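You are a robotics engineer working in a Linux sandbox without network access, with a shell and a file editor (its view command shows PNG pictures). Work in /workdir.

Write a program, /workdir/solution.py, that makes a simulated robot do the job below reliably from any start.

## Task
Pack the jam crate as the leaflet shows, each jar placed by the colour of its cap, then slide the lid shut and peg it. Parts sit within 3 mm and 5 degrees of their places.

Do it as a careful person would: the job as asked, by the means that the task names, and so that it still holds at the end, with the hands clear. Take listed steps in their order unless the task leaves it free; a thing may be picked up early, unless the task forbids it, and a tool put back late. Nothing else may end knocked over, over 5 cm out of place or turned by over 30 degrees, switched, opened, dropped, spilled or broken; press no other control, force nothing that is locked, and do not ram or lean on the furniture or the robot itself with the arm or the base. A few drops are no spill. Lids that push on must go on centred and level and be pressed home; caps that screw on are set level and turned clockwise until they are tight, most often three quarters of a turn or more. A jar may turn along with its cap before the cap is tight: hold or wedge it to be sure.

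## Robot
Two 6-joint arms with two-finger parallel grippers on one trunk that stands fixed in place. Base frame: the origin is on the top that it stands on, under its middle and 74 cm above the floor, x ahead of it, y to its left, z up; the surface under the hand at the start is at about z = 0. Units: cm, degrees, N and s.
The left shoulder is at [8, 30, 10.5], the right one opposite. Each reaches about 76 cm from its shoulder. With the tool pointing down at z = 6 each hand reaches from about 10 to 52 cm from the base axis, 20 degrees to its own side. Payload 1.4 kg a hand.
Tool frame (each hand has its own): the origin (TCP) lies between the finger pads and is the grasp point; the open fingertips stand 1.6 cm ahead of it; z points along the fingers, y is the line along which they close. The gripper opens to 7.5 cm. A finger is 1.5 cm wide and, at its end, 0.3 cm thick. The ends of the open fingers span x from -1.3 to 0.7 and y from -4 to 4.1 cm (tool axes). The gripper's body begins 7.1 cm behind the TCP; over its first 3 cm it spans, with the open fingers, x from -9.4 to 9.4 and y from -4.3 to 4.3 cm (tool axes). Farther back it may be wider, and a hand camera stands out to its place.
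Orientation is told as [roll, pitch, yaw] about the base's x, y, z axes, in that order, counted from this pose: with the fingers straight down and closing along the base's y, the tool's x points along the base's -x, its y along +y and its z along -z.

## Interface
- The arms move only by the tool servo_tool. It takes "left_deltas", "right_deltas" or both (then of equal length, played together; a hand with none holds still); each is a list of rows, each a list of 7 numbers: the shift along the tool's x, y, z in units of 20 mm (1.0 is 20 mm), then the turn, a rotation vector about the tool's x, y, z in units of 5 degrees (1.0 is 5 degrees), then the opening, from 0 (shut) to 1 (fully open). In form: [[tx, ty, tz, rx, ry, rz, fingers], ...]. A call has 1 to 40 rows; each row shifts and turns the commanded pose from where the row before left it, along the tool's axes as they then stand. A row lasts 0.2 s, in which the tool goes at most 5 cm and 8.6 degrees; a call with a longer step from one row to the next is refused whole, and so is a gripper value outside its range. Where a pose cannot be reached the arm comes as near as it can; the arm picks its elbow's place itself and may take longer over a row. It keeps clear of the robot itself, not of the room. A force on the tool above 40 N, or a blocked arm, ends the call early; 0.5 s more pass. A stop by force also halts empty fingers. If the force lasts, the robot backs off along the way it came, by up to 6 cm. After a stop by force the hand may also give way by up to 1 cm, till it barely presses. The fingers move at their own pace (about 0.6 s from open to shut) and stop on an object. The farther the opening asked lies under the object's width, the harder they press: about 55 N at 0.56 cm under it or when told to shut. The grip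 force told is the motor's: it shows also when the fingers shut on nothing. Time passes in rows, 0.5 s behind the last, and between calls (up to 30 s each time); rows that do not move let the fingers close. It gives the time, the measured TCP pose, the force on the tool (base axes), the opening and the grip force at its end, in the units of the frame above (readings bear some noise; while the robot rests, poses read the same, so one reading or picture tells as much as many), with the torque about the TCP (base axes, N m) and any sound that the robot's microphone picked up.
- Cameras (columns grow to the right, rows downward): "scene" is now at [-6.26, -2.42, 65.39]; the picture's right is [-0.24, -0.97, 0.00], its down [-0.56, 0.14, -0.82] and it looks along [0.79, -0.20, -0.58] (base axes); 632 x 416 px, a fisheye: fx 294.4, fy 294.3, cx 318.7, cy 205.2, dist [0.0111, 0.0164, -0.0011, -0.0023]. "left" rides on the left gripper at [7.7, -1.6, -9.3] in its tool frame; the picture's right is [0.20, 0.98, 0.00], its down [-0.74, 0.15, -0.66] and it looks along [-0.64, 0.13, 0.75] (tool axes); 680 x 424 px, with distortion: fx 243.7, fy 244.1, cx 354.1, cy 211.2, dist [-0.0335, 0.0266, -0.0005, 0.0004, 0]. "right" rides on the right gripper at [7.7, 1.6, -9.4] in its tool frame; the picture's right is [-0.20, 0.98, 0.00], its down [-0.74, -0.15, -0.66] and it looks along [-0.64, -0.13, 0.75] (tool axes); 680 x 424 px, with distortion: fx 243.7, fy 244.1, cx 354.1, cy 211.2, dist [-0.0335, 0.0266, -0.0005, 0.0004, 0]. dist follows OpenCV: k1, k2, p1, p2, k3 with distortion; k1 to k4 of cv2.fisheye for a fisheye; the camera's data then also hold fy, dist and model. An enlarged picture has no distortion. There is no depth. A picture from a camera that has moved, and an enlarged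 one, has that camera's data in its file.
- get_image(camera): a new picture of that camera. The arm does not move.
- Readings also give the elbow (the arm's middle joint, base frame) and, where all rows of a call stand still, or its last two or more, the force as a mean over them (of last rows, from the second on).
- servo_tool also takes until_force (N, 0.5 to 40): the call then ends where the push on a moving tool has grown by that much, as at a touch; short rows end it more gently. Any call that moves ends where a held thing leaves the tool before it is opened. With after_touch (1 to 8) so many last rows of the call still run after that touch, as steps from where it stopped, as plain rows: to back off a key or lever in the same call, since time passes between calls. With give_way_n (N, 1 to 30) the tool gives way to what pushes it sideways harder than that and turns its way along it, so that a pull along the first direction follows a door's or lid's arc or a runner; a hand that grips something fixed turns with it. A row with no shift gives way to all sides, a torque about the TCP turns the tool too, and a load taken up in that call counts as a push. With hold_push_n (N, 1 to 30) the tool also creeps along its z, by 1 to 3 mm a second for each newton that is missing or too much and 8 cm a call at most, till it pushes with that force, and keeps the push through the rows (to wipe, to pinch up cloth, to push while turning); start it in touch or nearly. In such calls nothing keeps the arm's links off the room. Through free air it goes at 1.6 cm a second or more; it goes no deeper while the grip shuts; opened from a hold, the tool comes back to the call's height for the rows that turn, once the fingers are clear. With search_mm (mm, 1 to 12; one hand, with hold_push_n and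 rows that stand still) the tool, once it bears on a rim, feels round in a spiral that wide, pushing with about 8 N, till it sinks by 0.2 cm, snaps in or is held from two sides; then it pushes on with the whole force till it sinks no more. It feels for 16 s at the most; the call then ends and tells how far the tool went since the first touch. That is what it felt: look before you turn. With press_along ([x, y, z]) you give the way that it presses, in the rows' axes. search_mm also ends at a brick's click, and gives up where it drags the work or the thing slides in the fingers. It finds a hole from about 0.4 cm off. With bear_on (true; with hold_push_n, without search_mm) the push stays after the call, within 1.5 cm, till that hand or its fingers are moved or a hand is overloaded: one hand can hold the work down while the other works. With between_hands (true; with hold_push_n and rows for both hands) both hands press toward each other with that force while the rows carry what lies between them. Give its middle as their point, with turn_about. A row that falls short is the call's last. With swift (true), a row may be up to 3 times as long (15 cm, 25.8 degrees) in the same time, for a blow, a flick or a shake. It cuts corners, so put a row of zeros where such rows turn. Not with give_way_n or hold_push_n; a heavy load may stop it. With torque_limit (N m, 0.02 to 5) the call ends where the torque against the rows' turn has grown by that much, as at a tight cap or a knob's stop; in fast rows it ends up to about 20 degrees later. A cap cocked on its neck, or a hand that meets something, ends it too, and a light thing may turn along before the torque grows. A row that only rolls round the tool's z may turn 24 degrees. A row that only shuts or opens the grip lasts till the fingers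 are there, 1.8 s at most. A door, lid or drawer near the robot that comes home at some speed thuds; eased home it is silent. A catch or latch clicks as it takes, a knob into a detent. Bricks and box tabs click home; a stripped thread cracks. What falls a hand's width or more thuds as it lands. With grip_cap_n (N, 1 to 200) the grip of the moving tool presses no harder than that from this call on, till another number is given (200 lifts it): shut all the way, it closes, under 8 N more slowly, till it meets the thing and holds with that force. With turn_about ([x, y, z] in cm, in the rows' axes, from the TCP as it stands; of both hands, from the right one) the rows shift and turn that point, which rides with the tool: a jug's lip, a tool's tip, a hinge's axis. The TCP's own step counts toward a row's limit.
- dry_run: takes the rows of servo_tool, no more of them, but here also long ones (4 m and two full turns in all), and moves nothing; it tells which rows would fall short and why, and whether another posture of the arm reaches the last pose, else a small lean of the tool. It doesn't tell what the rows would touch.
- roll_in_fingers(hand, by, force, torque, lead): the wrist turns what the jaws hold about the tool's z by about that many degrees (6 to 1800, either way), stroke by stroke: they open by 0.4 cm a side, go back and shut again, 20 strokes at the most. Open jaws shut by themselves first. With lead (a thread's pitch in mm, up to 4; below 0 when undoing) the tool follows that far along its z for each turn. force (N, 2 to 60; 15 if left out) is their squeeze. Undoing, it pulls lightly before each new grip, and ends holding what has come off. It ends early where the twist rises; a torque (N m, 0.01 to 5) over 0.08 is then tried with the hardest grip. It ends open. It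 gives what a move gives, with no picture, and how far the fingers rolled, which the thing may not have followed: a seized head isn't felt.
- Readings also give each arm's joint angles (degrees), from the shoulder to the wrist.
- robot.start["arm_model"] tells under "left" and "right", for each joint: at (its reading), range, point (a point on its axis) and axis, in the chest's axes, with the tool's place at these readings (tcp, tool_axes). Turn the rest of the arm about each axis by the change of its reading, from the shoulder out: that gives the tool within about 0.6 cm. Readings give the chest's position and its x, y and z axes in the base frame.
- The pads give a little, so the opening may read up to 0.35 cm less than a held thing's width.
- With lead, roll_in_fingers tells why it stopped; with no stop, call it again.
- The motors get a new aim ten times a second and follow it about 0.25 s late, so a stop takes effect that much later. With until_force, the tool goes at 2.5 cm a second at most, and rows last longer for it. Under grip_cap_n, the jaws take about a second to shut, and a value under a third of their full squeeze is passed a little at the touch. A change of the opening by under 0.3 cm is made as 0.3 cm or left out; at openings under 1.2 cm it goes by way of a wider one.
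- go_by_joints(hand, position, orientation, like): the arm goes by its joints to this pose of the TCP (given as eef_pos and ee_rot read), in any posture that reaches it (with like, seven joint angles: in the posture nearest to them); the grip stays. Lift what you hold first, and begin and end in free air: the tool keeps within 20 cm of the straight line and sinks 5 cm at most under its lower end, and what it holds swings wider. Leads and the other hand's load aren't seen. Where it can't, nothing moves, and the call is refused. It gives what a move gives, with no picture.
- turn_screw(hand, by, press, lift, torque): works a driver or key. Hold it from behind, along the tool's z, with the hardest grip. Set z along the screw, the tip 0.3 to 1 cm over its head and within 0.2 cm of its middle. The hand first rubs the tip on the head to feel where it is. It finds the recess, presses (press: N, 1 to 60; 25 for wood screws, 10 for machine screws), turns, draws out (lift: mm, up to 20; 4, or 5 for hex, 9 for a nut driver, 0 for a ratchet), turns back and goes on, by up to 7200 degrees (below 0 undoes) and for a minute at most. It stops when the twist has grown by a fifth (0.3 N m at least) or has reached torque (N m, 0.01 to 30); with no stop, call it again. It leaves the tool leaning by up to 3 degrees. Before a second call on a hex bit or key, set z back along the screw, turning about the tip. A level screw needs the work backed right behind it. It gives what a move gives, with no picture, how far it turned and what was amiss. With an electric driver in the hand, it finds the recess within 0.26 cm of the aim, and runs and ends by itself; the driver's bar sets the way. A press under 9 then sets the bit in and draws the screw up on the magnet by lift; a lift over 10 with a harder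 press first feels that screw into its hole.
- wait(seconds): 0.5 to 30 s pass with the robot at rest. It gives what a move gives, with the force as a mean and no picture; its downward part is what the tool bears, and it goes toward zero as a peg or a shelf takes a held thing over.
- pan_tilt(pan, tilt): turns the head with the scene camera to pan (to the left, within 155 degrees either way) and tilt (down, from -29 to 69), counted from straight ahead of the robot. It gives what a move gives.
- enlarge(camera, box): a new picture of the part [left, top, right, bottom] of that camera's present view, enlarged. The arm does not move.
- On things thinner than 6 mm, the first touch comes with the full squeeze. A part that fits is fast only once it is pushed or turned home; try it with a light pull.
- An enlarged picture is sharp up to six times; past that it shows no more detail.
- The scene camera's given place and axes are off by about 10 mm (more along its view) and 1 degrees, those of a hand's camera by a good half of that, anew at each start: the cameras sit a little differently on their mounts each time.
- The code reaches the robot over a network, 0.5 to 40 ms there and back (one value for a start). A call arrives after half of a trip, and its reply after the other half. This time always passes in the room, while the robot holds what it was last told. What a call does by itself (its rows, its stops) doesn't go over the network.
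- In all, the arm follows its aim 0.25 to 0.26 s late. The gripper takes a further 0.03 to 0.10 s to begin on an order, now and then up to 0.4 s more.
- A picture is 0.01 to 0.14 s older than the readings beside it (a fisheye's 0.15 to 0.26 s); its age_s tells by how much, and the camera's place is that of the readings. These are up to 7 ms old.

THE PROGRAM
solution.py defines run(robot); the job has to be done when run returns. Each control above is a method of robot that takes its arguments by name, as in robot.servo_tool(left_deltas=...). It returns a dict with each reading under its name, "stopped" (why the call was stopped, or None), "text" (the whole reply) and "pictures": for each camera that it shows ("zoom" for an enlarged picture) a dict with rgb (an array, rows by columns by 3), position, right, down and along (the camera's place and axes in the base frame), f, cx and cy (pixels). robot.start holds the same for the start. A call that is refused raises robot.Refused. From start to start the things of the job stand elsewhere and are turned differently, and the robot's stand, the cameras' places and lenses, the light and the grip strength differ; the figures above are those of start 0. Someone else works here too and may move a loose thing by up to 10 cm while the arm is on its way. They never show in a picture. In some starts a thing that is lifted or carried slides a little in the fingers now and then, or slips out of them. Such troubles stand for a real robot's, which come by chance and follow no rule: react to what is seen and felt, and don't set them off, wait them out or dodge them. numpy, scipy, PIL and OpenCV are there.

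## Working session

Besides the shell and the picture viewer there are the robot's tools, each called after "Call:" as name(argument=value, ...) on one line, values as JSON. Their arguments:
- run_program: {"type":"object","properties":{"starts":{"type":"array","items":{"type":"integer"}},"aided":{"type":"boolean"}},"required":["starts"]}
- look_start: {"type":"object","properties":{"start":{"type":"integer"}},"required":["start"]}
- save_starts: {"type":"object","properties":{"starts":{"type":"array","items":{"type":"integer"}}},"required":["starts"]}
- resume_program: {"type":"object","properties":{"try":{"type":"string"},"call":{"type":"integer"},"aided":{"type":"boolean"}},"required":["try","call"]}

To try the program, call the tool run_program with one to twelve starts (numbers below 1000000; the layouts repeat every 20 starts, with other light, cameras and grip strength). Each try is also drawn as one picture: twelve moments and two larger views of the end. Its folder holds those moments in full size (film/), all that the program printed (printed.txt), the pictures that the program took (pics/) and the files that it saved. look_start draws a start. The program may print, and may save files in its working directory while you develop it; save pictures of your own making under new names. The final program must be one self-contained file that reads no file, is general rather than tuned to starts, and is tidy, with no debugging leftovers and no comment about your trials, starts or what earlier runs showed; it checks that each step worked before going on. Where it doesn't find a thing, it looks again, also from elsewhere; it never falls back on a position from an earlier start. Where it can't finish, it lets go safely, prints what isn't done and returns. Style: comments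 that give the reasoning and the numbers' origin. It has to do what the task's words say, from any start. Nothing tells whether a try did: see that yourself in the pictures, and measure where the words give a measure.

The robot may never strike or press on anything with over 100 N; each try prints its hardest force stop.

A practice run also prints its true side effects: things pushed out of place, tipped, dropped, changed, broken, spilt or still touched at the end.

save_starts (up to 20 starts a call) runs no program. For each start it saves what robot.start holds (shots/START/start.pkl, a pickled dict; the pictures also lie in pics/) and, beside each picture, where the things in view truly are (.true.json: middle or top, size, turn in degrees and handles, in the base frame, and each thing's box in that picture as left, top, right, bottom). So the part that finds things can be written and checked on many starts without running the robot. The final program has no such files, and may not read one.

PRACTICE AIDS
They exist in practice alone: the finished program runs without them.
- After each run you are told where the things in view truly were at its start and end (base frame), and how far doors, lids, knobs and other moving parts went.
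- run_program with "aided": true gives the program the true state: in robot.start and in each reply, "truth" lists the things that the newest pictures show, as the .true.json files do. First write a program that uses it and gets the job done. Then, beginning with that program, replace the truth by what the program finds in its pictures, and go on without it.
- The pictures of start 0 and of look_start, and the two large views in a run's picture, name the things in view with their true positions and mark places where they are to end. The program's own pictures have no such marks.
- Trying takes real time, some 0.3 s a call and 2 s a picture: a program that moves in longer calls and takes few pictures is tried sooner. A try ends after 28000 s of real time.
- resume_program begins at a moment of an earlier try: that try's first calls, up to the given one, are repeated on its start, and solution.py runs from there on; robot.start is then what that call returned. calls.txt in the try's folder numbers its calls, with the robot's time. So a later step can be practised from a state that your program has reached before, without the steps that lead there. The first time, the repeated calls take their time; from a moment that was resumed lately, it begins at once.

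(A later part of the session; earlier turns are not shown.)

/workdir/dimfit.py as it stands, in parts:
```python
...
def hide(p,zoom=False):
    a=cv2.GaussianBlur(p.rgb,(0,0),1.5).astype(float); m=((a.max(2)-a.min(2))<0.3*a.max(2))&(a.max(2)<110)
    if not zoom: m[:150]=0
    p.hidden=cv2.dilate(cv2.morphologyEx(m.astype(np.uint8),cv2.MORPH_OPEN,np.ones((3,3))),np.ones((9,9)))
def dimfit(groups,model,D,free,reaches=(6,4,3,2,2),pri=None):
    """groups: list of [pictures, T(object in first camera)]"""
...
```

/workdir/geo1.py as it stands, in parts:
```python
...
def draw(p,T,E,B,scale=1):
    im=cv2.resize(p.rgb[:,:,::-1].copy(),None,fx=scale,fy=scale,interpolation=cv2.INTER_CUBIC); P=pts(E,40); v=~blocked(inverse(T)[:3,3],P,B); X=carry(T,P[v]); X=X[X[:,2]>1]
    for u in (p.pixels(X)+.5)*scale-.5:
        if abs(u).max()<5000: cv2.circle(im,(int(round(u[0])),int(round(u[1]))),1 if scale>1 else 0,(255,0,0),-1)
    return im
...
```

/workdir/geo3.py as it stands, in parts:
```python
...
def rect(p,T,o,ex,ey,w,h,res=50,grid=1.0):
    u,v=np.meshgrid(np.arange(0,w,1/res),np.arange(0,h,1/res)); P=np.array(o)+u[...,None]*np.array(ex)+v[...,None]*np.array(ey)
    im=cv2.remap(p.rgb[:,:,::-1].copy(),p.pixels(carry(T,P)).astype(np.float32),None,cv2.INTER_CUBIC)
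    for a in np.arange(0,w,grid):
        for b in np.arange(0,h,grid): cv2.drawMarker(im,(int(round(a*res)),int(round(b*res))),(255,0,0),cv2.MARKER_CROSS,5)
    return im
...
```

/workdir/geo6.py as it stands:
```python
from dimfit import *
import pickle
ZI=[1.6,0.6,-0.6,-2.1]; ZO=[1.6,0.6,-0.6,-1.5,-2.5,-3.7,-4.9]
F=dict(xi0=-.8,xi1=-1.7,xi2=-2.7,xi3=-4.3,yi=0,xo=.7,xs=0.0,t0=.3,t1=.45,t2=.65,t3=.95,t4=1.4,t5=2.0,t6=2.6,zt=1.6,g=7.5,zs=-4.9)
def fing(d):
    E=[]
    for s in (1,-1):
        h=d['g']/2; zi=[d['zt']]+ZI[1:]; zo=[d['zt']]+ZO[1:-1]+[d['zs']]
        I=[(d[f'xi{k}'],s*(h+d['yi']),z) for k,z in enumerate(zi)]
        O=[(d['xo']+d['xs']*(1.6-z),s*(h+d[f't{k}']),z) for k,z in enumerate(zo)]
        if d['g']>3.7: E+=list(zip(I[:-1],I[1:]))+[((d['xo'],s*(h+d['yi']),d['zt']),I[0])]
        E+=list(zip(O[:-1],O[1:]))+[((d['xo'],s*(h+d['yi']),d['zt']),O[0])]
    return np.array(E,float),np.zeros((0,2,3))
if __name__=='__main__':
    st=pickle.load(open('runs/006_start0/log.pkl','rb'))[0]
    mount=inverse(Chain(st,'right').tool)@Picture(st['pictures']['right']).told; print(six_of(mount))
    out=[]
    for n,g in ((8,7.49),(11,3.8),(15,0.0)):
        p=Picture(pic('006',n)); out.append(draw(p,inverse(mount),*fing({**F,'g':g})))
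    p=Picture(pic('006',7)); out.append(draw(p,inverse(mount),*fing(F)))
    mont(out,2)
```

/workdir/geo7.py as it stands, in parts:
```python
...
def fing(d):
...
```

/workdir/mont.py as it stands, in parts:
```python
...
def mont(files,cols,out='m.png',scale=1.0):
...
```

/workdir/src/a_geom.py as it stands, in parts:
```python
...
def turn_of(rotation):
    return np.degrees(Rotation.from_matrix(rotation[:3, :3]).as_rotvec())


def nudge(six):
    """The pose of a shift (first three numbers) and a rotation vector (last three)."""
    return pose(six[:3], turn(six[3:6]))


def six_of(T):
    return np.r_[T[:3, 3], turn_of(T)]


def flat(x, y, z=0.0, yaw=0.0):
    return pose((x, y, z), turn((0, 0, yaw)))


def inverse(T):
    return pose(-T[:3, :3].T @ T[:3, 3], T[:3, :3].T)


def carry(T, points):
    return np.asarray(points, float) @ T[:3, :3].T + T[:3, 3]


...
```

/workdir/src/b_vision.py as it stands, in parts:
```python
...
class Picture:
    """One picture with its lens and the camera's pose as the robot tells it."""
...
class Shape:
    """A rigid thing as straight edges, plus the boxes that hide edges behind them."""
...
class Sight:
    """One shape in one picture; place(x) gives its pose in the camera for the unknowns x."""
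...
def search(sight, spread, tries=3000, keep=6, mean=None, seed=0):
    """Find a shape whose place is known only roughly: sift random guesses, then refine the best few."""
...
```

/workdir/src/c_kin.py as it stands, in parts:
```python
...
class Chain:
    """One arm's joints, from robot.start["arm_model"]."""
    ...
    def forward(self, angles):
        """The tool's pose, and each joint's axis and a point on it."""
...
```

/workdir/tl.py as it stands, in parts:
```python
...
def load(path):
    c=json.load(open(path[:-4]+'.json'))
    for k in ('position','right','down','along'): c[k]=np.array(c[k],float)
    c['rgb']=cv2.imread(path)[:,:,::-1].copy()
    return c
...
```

View /workdir/m.png

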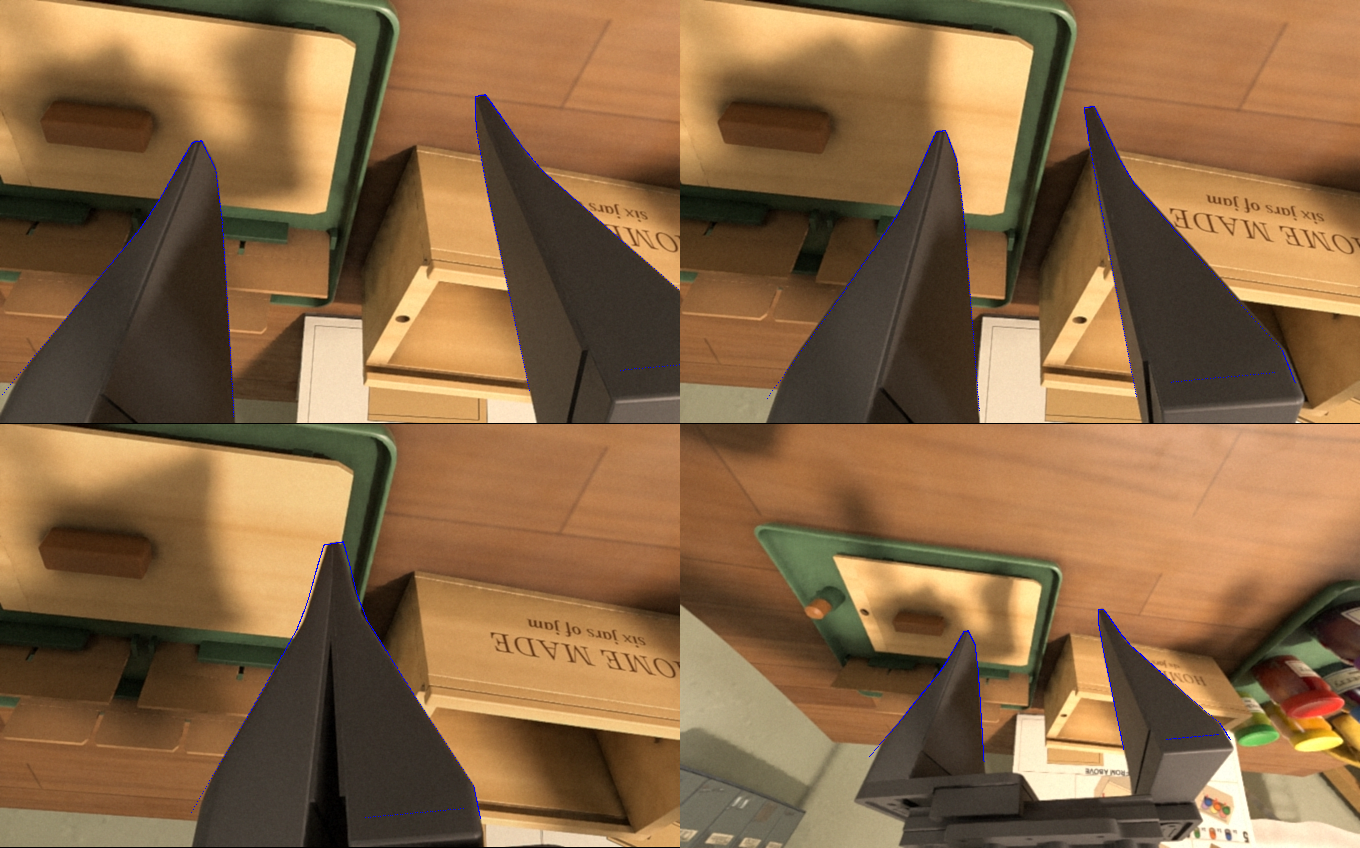

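```bash
cd /workdir; cat > geo8.py <<'EOF'
from geo7 import *
import geo7
F,T6=pickle.load(open('F.pkl','rb')); F.update(side=0,zs=-4.5,t6=1.95)
st=pickle.load(open('runs/006_start0/log.pkl','rb'))[0]
m6=inverse(Chain(st,'right').tool)@Picture(st['pictures']['right']).told
ps=[]
for n,g in ((7,7.49),(10,3.8),(8,7.49),(11,3.8)):
    p=Picture(pic('006',n)); p.extra={'g':g}; p.told=np.eye(4); ps.append(p)
groups=[[ps,T6]]; pri=[inverse(m6)]; names=['006']
for i in range(20):
    st=pickle.load(open(f'shots/{i}/start.pkl','rb'))
    for side in ('left','right'):
        p=Picture(st['pictures'][side]); mount=inverse(Chain(st,side).tool)@p.told; p.extra={'g':st[side+'_finger_gap']}
        place=lambda x: inverse(mount@nudge(x))
        x,cov,sup=search(Sight(p,Shape(*fing({**F,**p.extra})),place,spacing=3),np.diag([.7]*3+[.5]*3)**2)
        groups.append([[p],place(x)]); pri.append(inverse(mount)); names.append((i,side,round(sup[0],2),six_of(mount)[:3]))
F=dimfit(groups,fing,F,'xi0 xi1 xi2 xi3 xi4 yi ys xs t0 t1 t2 t3 t4 t5 t6'.split(),(3,2,2),pri=(pri,1/np.array([.5]*3+[.4]*3)**2))
X=np.array([six_of(P@inverse(G[1])) for G,P in zip(groups,pri)])
Y=np.array([(inverse(G[1])-inverse(P))[:3,3] for G,P in zip(groups,pri)])
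for n,x in zip(names,X):
    if n[0] in (0,3,19,'0') : print(n,x)
print('min sup',sorted(n[2] for n in names[1:])[:6])
for k in (1,2): print('cam axes mean',X[k::2].mean(0),'sd',X[k::2].std(0),'tool axes',Y[k::2].mean(0),Y[k::2].std(0), np.std([n[3] for n in names[k::2]],0))
pickle.dump(F,open('F2.pkl','wb'))
EOF
python3 geo8.py
```

```text
{'xi0': (-0.359, 0.032), 'xi1': (-1.491, 0.024), 'xi2': (-2.55, 0.025), 'xi3': (-3.772, 0.034), 'xi4': (-4.953, 0.048), 'yi': (0.001, 0.009), 'ys': (0.045, 0.002), 'xs': (0.008, 0.004), 't0': (0.276, 0.013), 't1': (0.457, 0.009), 't2': (0.648, 0.009), 't3': (0.896, 0.012), 't4': (1.312, 0.016), 't5': (1.8, 0.02), 't6': (2.127, 0.024)} rms 0.16683648545862573
006 [ 0.16 -0.87 -0.73 -0.36 -0.13 -0.28]
(0, 'left', 0.99, array([ 7.75, -1.59, -9.2 ])) [ 0.07 -0.52 -0.46  0.14  0.1  -0.1 ]
(0, 'right', 0.99, array([ 7.88,  1.54, -9.31])) [ 0.14 -0.8  -0.71 -0.02 -0.02 -0.25]
(3, 'left', 0.99, array([ 7.74, -1.61, -9.17])) [ 0.58 -0.1  -0.41 -0.07  0.08 -0.28]
(3, 'right', 0.98, array([ 7.64,  1.53, -9.31])) [ 0.27 -0.46  0.95 -0.08 -0.01 -0.36]
(19, 'left', 0.99, array([ 7.72, -1.62, -9.23])) [ 0.67  0.49 -0.74  0.26 -0.08 -0.23]
(19, 'right', 0.99, array([ 7.67,  1.57, -9.29])) [ 0.8  -0.14  1.3  -0.14  0.25  0.12]
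min sup [0.94, 0.95, 0.96, 0.96, 0.97, 0.97]
cam axes mean [ 0.04 -0.05 -0.15  0.08  0.01 -0.06] sd [0.32 0.38 0.7  0.13 0.11 0.26] tool axes [ 0.14  0.01 -0.07] [0.52 0.32 0.6 ] [0.02 0.01 0.02]
cam axes mean [ 0.15 -0.06  0.37 -0.03  0.08 -0.03] sd [0.36 0.43 0.78 0.15 0.14 0.22] tool axes [-0.22  0.11  0.31] [0.66 0.33 0.61] [0.11 0.07 0.04]
```

```bash
cd /workdir; cat > geo9.py <<'EOF'
from geo3 import *
from scipy.optimize import least_squares
st=pickle.load(open('runs/005_start3/log.pkl','rb'))[0]
ch=Chain(st,'right'); T=ch.forward(np.array([43.9,20,92.4,67.1,88.9,47]))[0]; print(T[:3,3],'vs 27.43,-4.43,7.56',Rotation.from_matrix(T[:3,:3]@DOWN).as_euler('xyz',degrees=True))
res=pickle.load(open('fits.pkl','rb'))
FM={('005_start3','left'):[.58,-.1,-.41,-.07,.08,-.28],('005_start3','right'):[.27,-.46,.95,-.08,-.01,-.36],('005_start19','left'):[.67,.49,-.74,.26,-.08,-.23],('005_start19','right'):[.8,-.14,1.3,-.14,.25,.12]}
for run,C in (('005_start3',flat(27.9,1.6,0,176)),('005_start19',flat(28.3,2.0,0,177))):
    log=pickle.load(open(f'runs/{run}/log.pkl','rb'))
    for side in ('right','left'):
        ch=Chain(log[0],side); obs=[o for o in res[run] if o[1]==side]
        def f(x,raw=False):
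            out=[]
            for i,cam,T,cov,sup,q,tool,mount in obs:
                t,ax,pt=ch.forward(q)
                com=carry(t,[-3,0,-14])
                tau=np.einsum('ij,ij->i',ax,np.cross(com-pt,[0,0,-1.]))/10
                true=nudge(x[21:27])@ch.forward(q+x[:6]+tau*x[15:21])[0]@nudge(x[27:33])
                seen=C@flat(x[12],x[13],0,x[14])@inverse(T)@inverse(mount@nudge(x[6:12]))
                out.append(np.r_[seen[:3,3]-true[:3,3],turn_of(seen@inverse(true))])
            out=np.array(out)
            if raw: return out
            return np.r_[(out/[.1,.1,.1,.2,.2,.2]).ravel(),x[:6]/2,(x[6:12]-FM[run,side])/.02,x[12:14]/.03,x[14]/.3,x[15:21]/1,x[21:27]/BASE,x[27:33]/TOOL]
        for BASE,TOOL in ((1e-3,1e-3),(.5,1e-3),(1e-3,.5),(.5,.5)):
            x=least_squares(f,np.zeros(33)).x
            print(run[4:],side,'dq',x[:6].round(1),'sag',x[16:20].round(1),'base',x[21:27].round(1),'tool',x[27:33].round(1),'rms',np.sqrt((f(x,True)**2).mean(0)))
EOF
python3 geo9.py
```

```text
[27.46 -4.44  7.54] vs 27.43,-4.43,7.56 [ 1.12  0.46 -3.09]
start3 right dq [-2.6  3.7 -3.   4.1 -1.3  1.6] sag [-0.5  0.6  0.9  0.5] base [ 0.  0.  0. -0.  0.  0.] tool [-0. -0.  0. -0.  0.  0.] rms [0.14 0.2  0.07 0.18 0.22 0.14]
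start3 right dq [-1.7 -0.9  1.   2.4 -1.7  1.6] sag [-0.   0.6  1.1  0.6] base [ 1.2 -0.   0.1 -0.9  0.2  0.5] tool [-0. -0.  0. -0.  0.  0.] rms [0.08 0.1  0.06 0.14 0.16 0.13]
start3 right dq [-2.4  3.1 -2.2  3.1 -1.2  1. ] sag [-0.5  0.9  0.5  0.2] base [ 0.  0.  0. -0. -0.  0.] tool [-0.4 -0.1 -0.2 -0.2  0.3  0.1] rms [0.14 0.1  0.08 0.13 0.18 0.14]
start3 right dq [-1.9 -0.1  0.5  2.1 -1.7  1.1] sag [-0.1  0.8  0.9  0.5] base [ 0.9 -0.   0.1 -0.6 -0.1  0.3] tool [-0.2 -0.1 -0.1 -0.2  0.2  0.1] rms [0.08 0.05 0.04 0.11 0.15 0.13]
start3 left dq [ 1.5  0.   0.4 -1.5  1.2  0.3] sag [-0.2  0.1  0.5  1.2] base [-0. -0. -0.  0. -0.  0.] tool [-0.  0.  0. -0. -0. -0.] rms [0.06 0.09 0.08 0.17 0.16 0.15]
start3 left dq [ 0.1 -1.7  0.8 -1.6  0.3 -0.1] sag [0.3 0.1 0.4 1.1] base [-0.2 -0.5 -0.3  0.4 -0.7  0. ] tool [-0.  0.  0. -0. -0. -0.] rms [0.04 0.08 0.05 0.08 0.1  0.12]
start3 left dq [ 1.5 -0.6  0.4 -1.6  1.   0.6] sag [0.  0.2 0.2 0.4] base [-0. -0. -0.  0. -0.  0.] tool [-0.1  0.  -0.  -0.4 -0.1 -0. ] rms [0.06 0.05 0.08 0.11 0.14 0.14]
start3 left dq [ 0.3 -1.1  0.2 -1.7  0.3  0.1] sag [0.2 0.2 0.3 0.4] base [-0.3 -0.2 -0.2  0.4 -0.6  0.1] tool [-0.1  0.   0.  -0.2 -0.1 -0. ] rms [0.05 0.04 0.03 0.07 0.08 0.12]
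start19 right dq [-1.4  2.6 -2.   2.  -1.7 -0.9] sag [-0.4  0.5  1.   0.6] base [ 0.  0.  0. -0.  0.  0.] tool [-0. -0.  0.  0.  0.  0.] rms [0.11 0.15 0.07 0.13 0.18 0.12]
start19 right dq [-1.  -1.   1.1  0.8 -2.1 -0.9] sag [-0.   0.4  1.1  0.6] base [ 0.7  0.  -0.  -0.8  0.1  0.3] tool [-0. -0.  0.  0.  0.  0.] rms [0.08 0.08 0.06 0.1  0.12 0.11]
start19 right dq [-1.2  1.8 -1.4  1.3 -1.7 -1.1] sag [-0.3  0.7  0.7  0.2] base [ 0.  0.  0. -0. -0.  0.] tool [-0.3 -0.1 -0.1  0.   0.2 -0.1] rms [0.08 0.07 0.07 0.11 0.11 0.12]
start19 right dq [-1.  -0.1  0.3  0.7 -2.1 -1. ] sag [-0.   0.6  0.9  0.4] base [ 0.5 -0.1  0.  -0.5 -0.2  0.2] tool [-0.2 -0.1 -0.   0.   0.2 -0.1] rms [0.06 0.04 0.05 0.09 0.09 0.11]
start19 left dq [ 0.5  1.6 -0.4  0.7  1.9 -1. ] sag [-0.3 -0.1  0.5  0.2] base [ 0. -0. -0.  0.  0. -0.] tool [-0. -0.  0.  0.  0.  0.] rms [0.12 0.13 0.05 0.21 0.21 0.16]
start19 left dq [ 0.3 -1.1  1.   0.9  1.7 -1. ] sag [-0.1 -0.2  0.5  0.2] base [ 0.3 -0.4 -0.5  0.7  0.2 -0.2] tool [-0. -0.  0.  0.  0.  0.] rms [0.07 0.1  0.04 0.19 0.15 0.15]
start19 left dq [ 0.5  1.2 -0.3  0.4  1.9 -1.1] sag [-0.3  0.1  0.4  0.2] base [ 0. -0. -0.  0. -0. -0.] tool [-0.2 -0.  -0.1  0.   0.2  0.1] rms [0.08 0.12 0.05 0.22 0.15 0.16]
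start19 left dq [ 0.1 -0.8  0.9  0.5  1.6 -1.2] sag [-0.1 -0.1  0.3  0.2] base [ 0.2 -0.4 -0.5  0.5  0.  -0.2] tool [-0.1 -0.  -0.2  0.1  0.1  0.1] rms [0.05 0.1  0.04 0.21 0.13 0.15]
```

```bash
cd /workdir
cat > geo10.py <<'EOF'
from geo3 import *
def loop(P): return list(zip(P,P[1:]+P[:1]))
def box(a,b):
    (x0,y0,z0),(x1,y1,z1)=a,b; r=lambda z:[(x0,y0,z),(x1,y0,z),(x1,y1,z),(x0,y1,z)]
    return loop(r(z0))+loop(r(z1))+list(zip(r(z0),r(z1)))
def ring(x,y,z,r,n=16): return loop([(x+r*np.cos(a),y+r*np.sin(a),z) for a in np.arange(n)*2*np.pi/n])
def lid(d):
    L,W,c,t=9.75,d['W'],d['c'],d['t']
    o=lambda z:[(L,W,z),(-L+d['c2'],W,z),(-L,W-c,z),(-L,c-W,z),(-L+d['c2'],-W,z),(L,-W,z)]
    h=((d['h0'],-d['hw'],t),(d['h1'],d['hw'],d['hz']))
    return np.array(loop(o(t))+loop(o(0))+box(*h)+ring(d['px'],0,t,d['pr']),float),np.array([h,((-L,-W,0),(L,W,t))],float)
LD=dict(W=6.4,c=.6,c2=.6,t=.5,h0=2.2,h1=6.2,hw=.6,hz=2.3,px=9.05,pr=.42)
if __name__=='__main__':
    C=flat(28.4,-22.8,1.8,-94); groups=[]; E,B=lid(LD)
    for run,ns in (('004',(5,6,7,8)),('005_start3',(43,44,45)),('005_start3',(40,))):
        ps=[Picture(pic(run,n)) for n in ns]
        for i,p in enumerate(ps): hide(p,i>0)
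        place=lambda x: inverse(ps[0].told@nudge(x))@C
        x,cov,sup=search(Sight(ps[0],Shape(E,B),place),np.diag([.7]*3+[1.5]*3)**2,mean=np.array([-.1,.3,1.5,4,-2.5,1])); print(x,sup)
        if sup[0]>.55: groups.append([ps,place(x)])
    LD=dimfit(groups,lid,LD,list(LD),(8,6,4,3,2,2))
    out=[draw(p,inverse(p.told)@ps[0].told@T,*lid(LD)) for ps,T in groups for p in ps[1:2]]
    ps,T=groups[0]; p=ps[3]; out.append(rect(p,inverse(p.told)@ps[0].told@T,(10.5,0,3),(1,0,0),(0,0,-1),5,5,80,.5))
    p=ps[1]; out.append(rect(p,inverse(p.told)@ps[0].told@T,(-10.5,4.5,.5),(1,0,0),(0,1,0),3,2.5,160,.5))
    mont(out,2); pickle.dump([T for ps,T in groups],open('g.pkl','wb'))
EOF
python3 geo10.py
```

```text
[ 0.47  0.17  1.12  4.32 -1.86  1.18] (0.8996636102016409, 238)
[ 0.25  0.6   1.    4.17 -1.91  1.05] (0.8756697855737722, 279)
[-0.53  0.77  1.84  4.17 -3.92 -0.91] (0.8335304700419276, 233)
{'W': (6.392, 0.006), 'c': (0.399, 0.032), 'c2': (0.801, 0.073), 't': (0.001, 0.014), 'h0': (2.213, 0.041), 'h1': (5.734, 0.015), 'hw': (0.742, 0.005), 'hz': (1.736, 0.024), 'px': (9.025, 0.018), 'pr': (0.446, 0.015)} rms 0.1595912172609678
```

View /workdir/m.png

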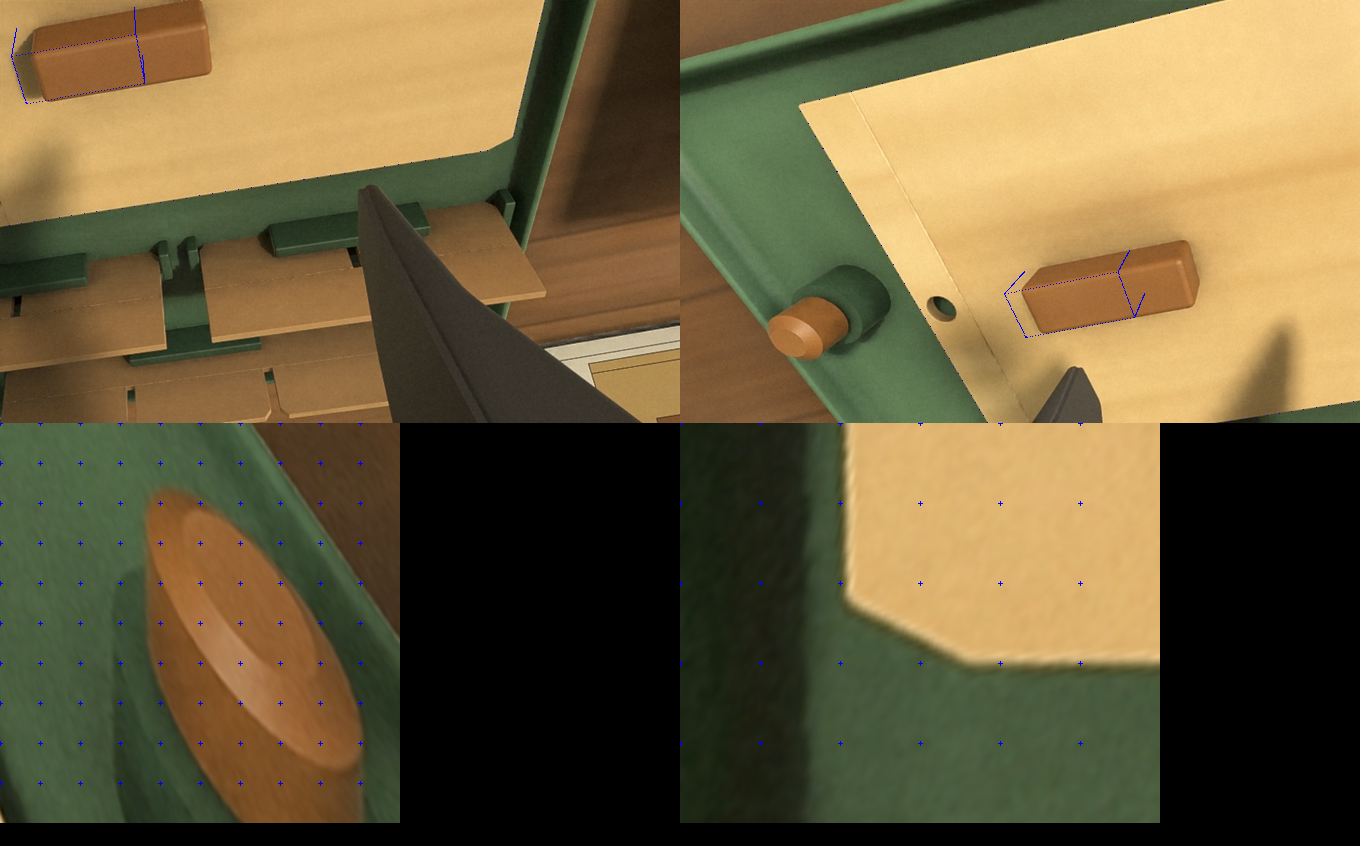

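```bash
cd /workdir; cat > geo11.py <<'EOF'
from geo10 import *
def lid2(d):
    E,B=lid(d); return np.r_[E[:6],E[12:]],B
LD.update(c=.4,c2=.8,h0=1.0,h1=5.0,hw=.65,px=9.05,pr=.45)
Ts=pickle.load(open('g.pkl','rb')); groups=[]
for (run,ns),T in zip((('004',(5,6,7,8)),('005_start3',(43,44,45)),('005_start3',(40,))),Ts):
    ps=[Picture(pic(run,n)) for n in ns]
    for i,p in enumerate(ps): hide(p,i>0)
    groups.append([ps,T@flat(0,0,-.5)])
LD=dimfit(groups,lid2,LD,'h0 h1 hw hz'.split(),(10,8,6,4,3,2,2))
out=[draw(p,inverse(p.told)@ps[0].told@T,*lid2(LD)) for ps,T in groups[1:2] for p in ps[1:2]]
# tray frame: truth start 3
TR=flat(33.7,-25.4,0,-94); L=flat(28.4,-22.8,1.8,-94)
print('lid',six_of(inverse(TR)@L),'long',carry(inverse(TR),[44.2,-26.2,0]),'short',carry(inverse(TR),[[39.2,-19,0],[38.2,-32.6,0]]),'peg',carry(inverse(TR),[27,-35.7,0]))
ps,T=groups[0]; TT=T@flat(2.2,5.5,-1.8)
p=ps[2]; out.append(rect(p,inverse(p.told)@ps[0].told@TT,(0,10.35,6.5),(1,0,0),(0,0,-1),10,6.5,64,.5))
p=ps[1]; out.append(rect(p,inverse(p.told)@ps[0].told@TT,(-14,4.85,6.5),(1,0,0),(0,0,-1),10.5,6.5,64,.5))
p=ps[0]; out.append(rect(p,TT,(-16,15,2.2),(1,0,0),(0,-1,0),32,30,16,2))
mont(out,2); pickle.dump([T for ps,T in groups],open('g2.pkl','wb'))
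EOF
python3 geo11.py
```

```text
{'h0': (0.724, 0.021), 'h1': (5.25, 0.014), 'hw': (0.772, 0.003), 'hz': (2.154, 0.015)} rms 0.17037991461118154
lid [-2.22 -5.47  1.8   0.    0.    0.  ] long [ 0.07 10.53  0.  ] short [[-6.77  5.04  0.  ]
 [ 6.87  4.99  0.  ]] peg [10.74 -5.97  0.  ]
```

View /workdir/m.png

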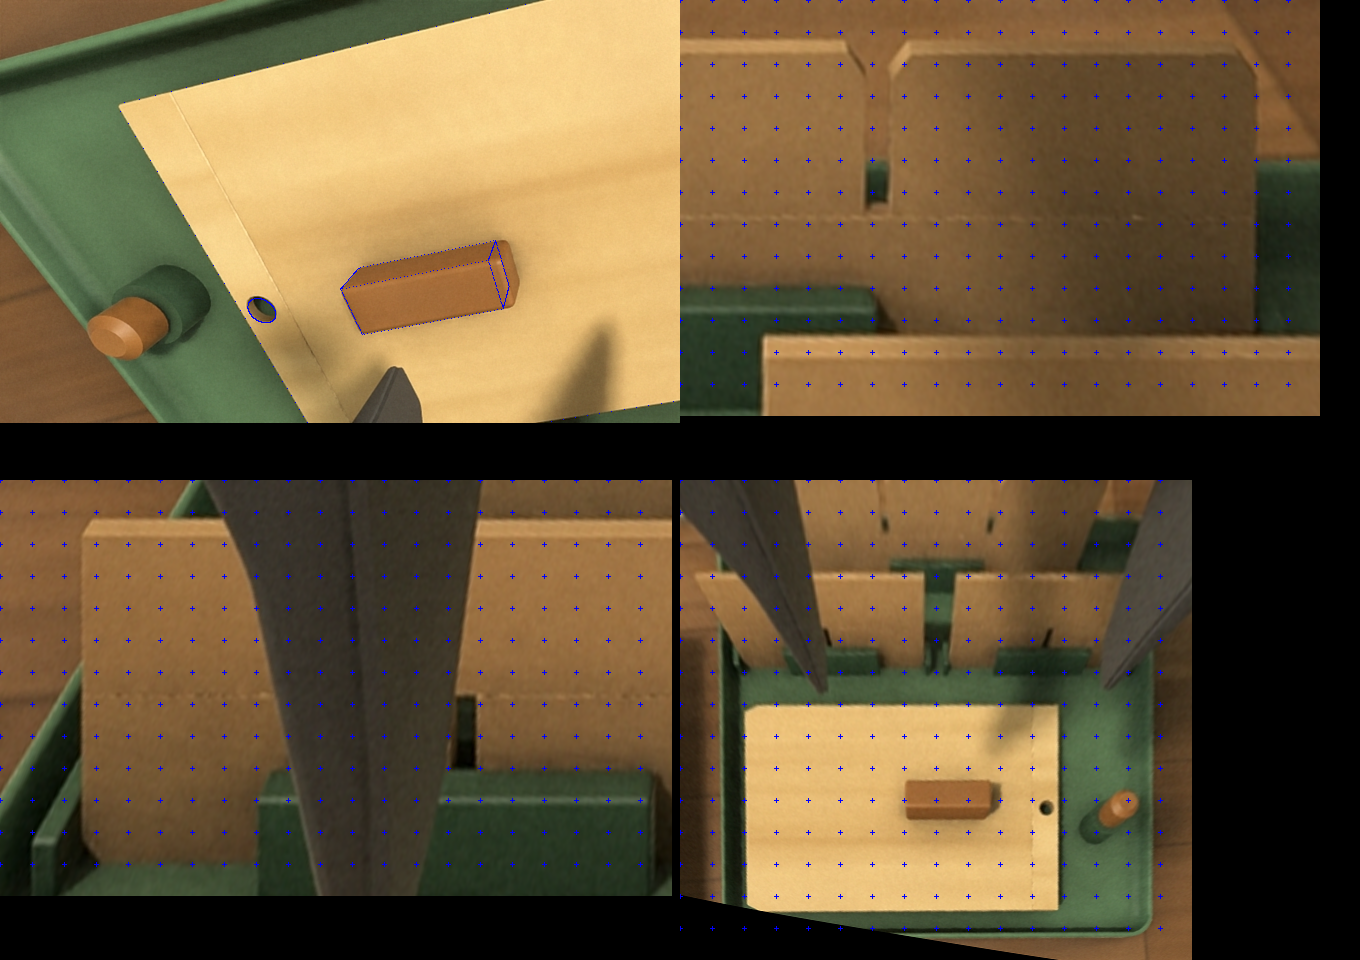

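```bash
cd /workdir && ls && wc -l src/*.py
```

```text
F.pkl
F2.pkl
dev.py
dimfit.py
exp_base.py
fits.pkl
g.pkl
g2.pkl
geo1.py
geo10.py
geo11.py
geo2.py
geo3.py
geo4.py
geo5.py
geo6.py
geo7.py
geo8.py
geo9.py
kin.py
m.png
m0.png
m12.png
m16.png
m2.png
m4.png
m8.png
mont.py
pics
runs
shots
solution.py
src
start0
tl.py
truth.txt
   56 src/a_geom.py
  248 src/b_vision.py
   61 src/c_kin.py
  365 total
```

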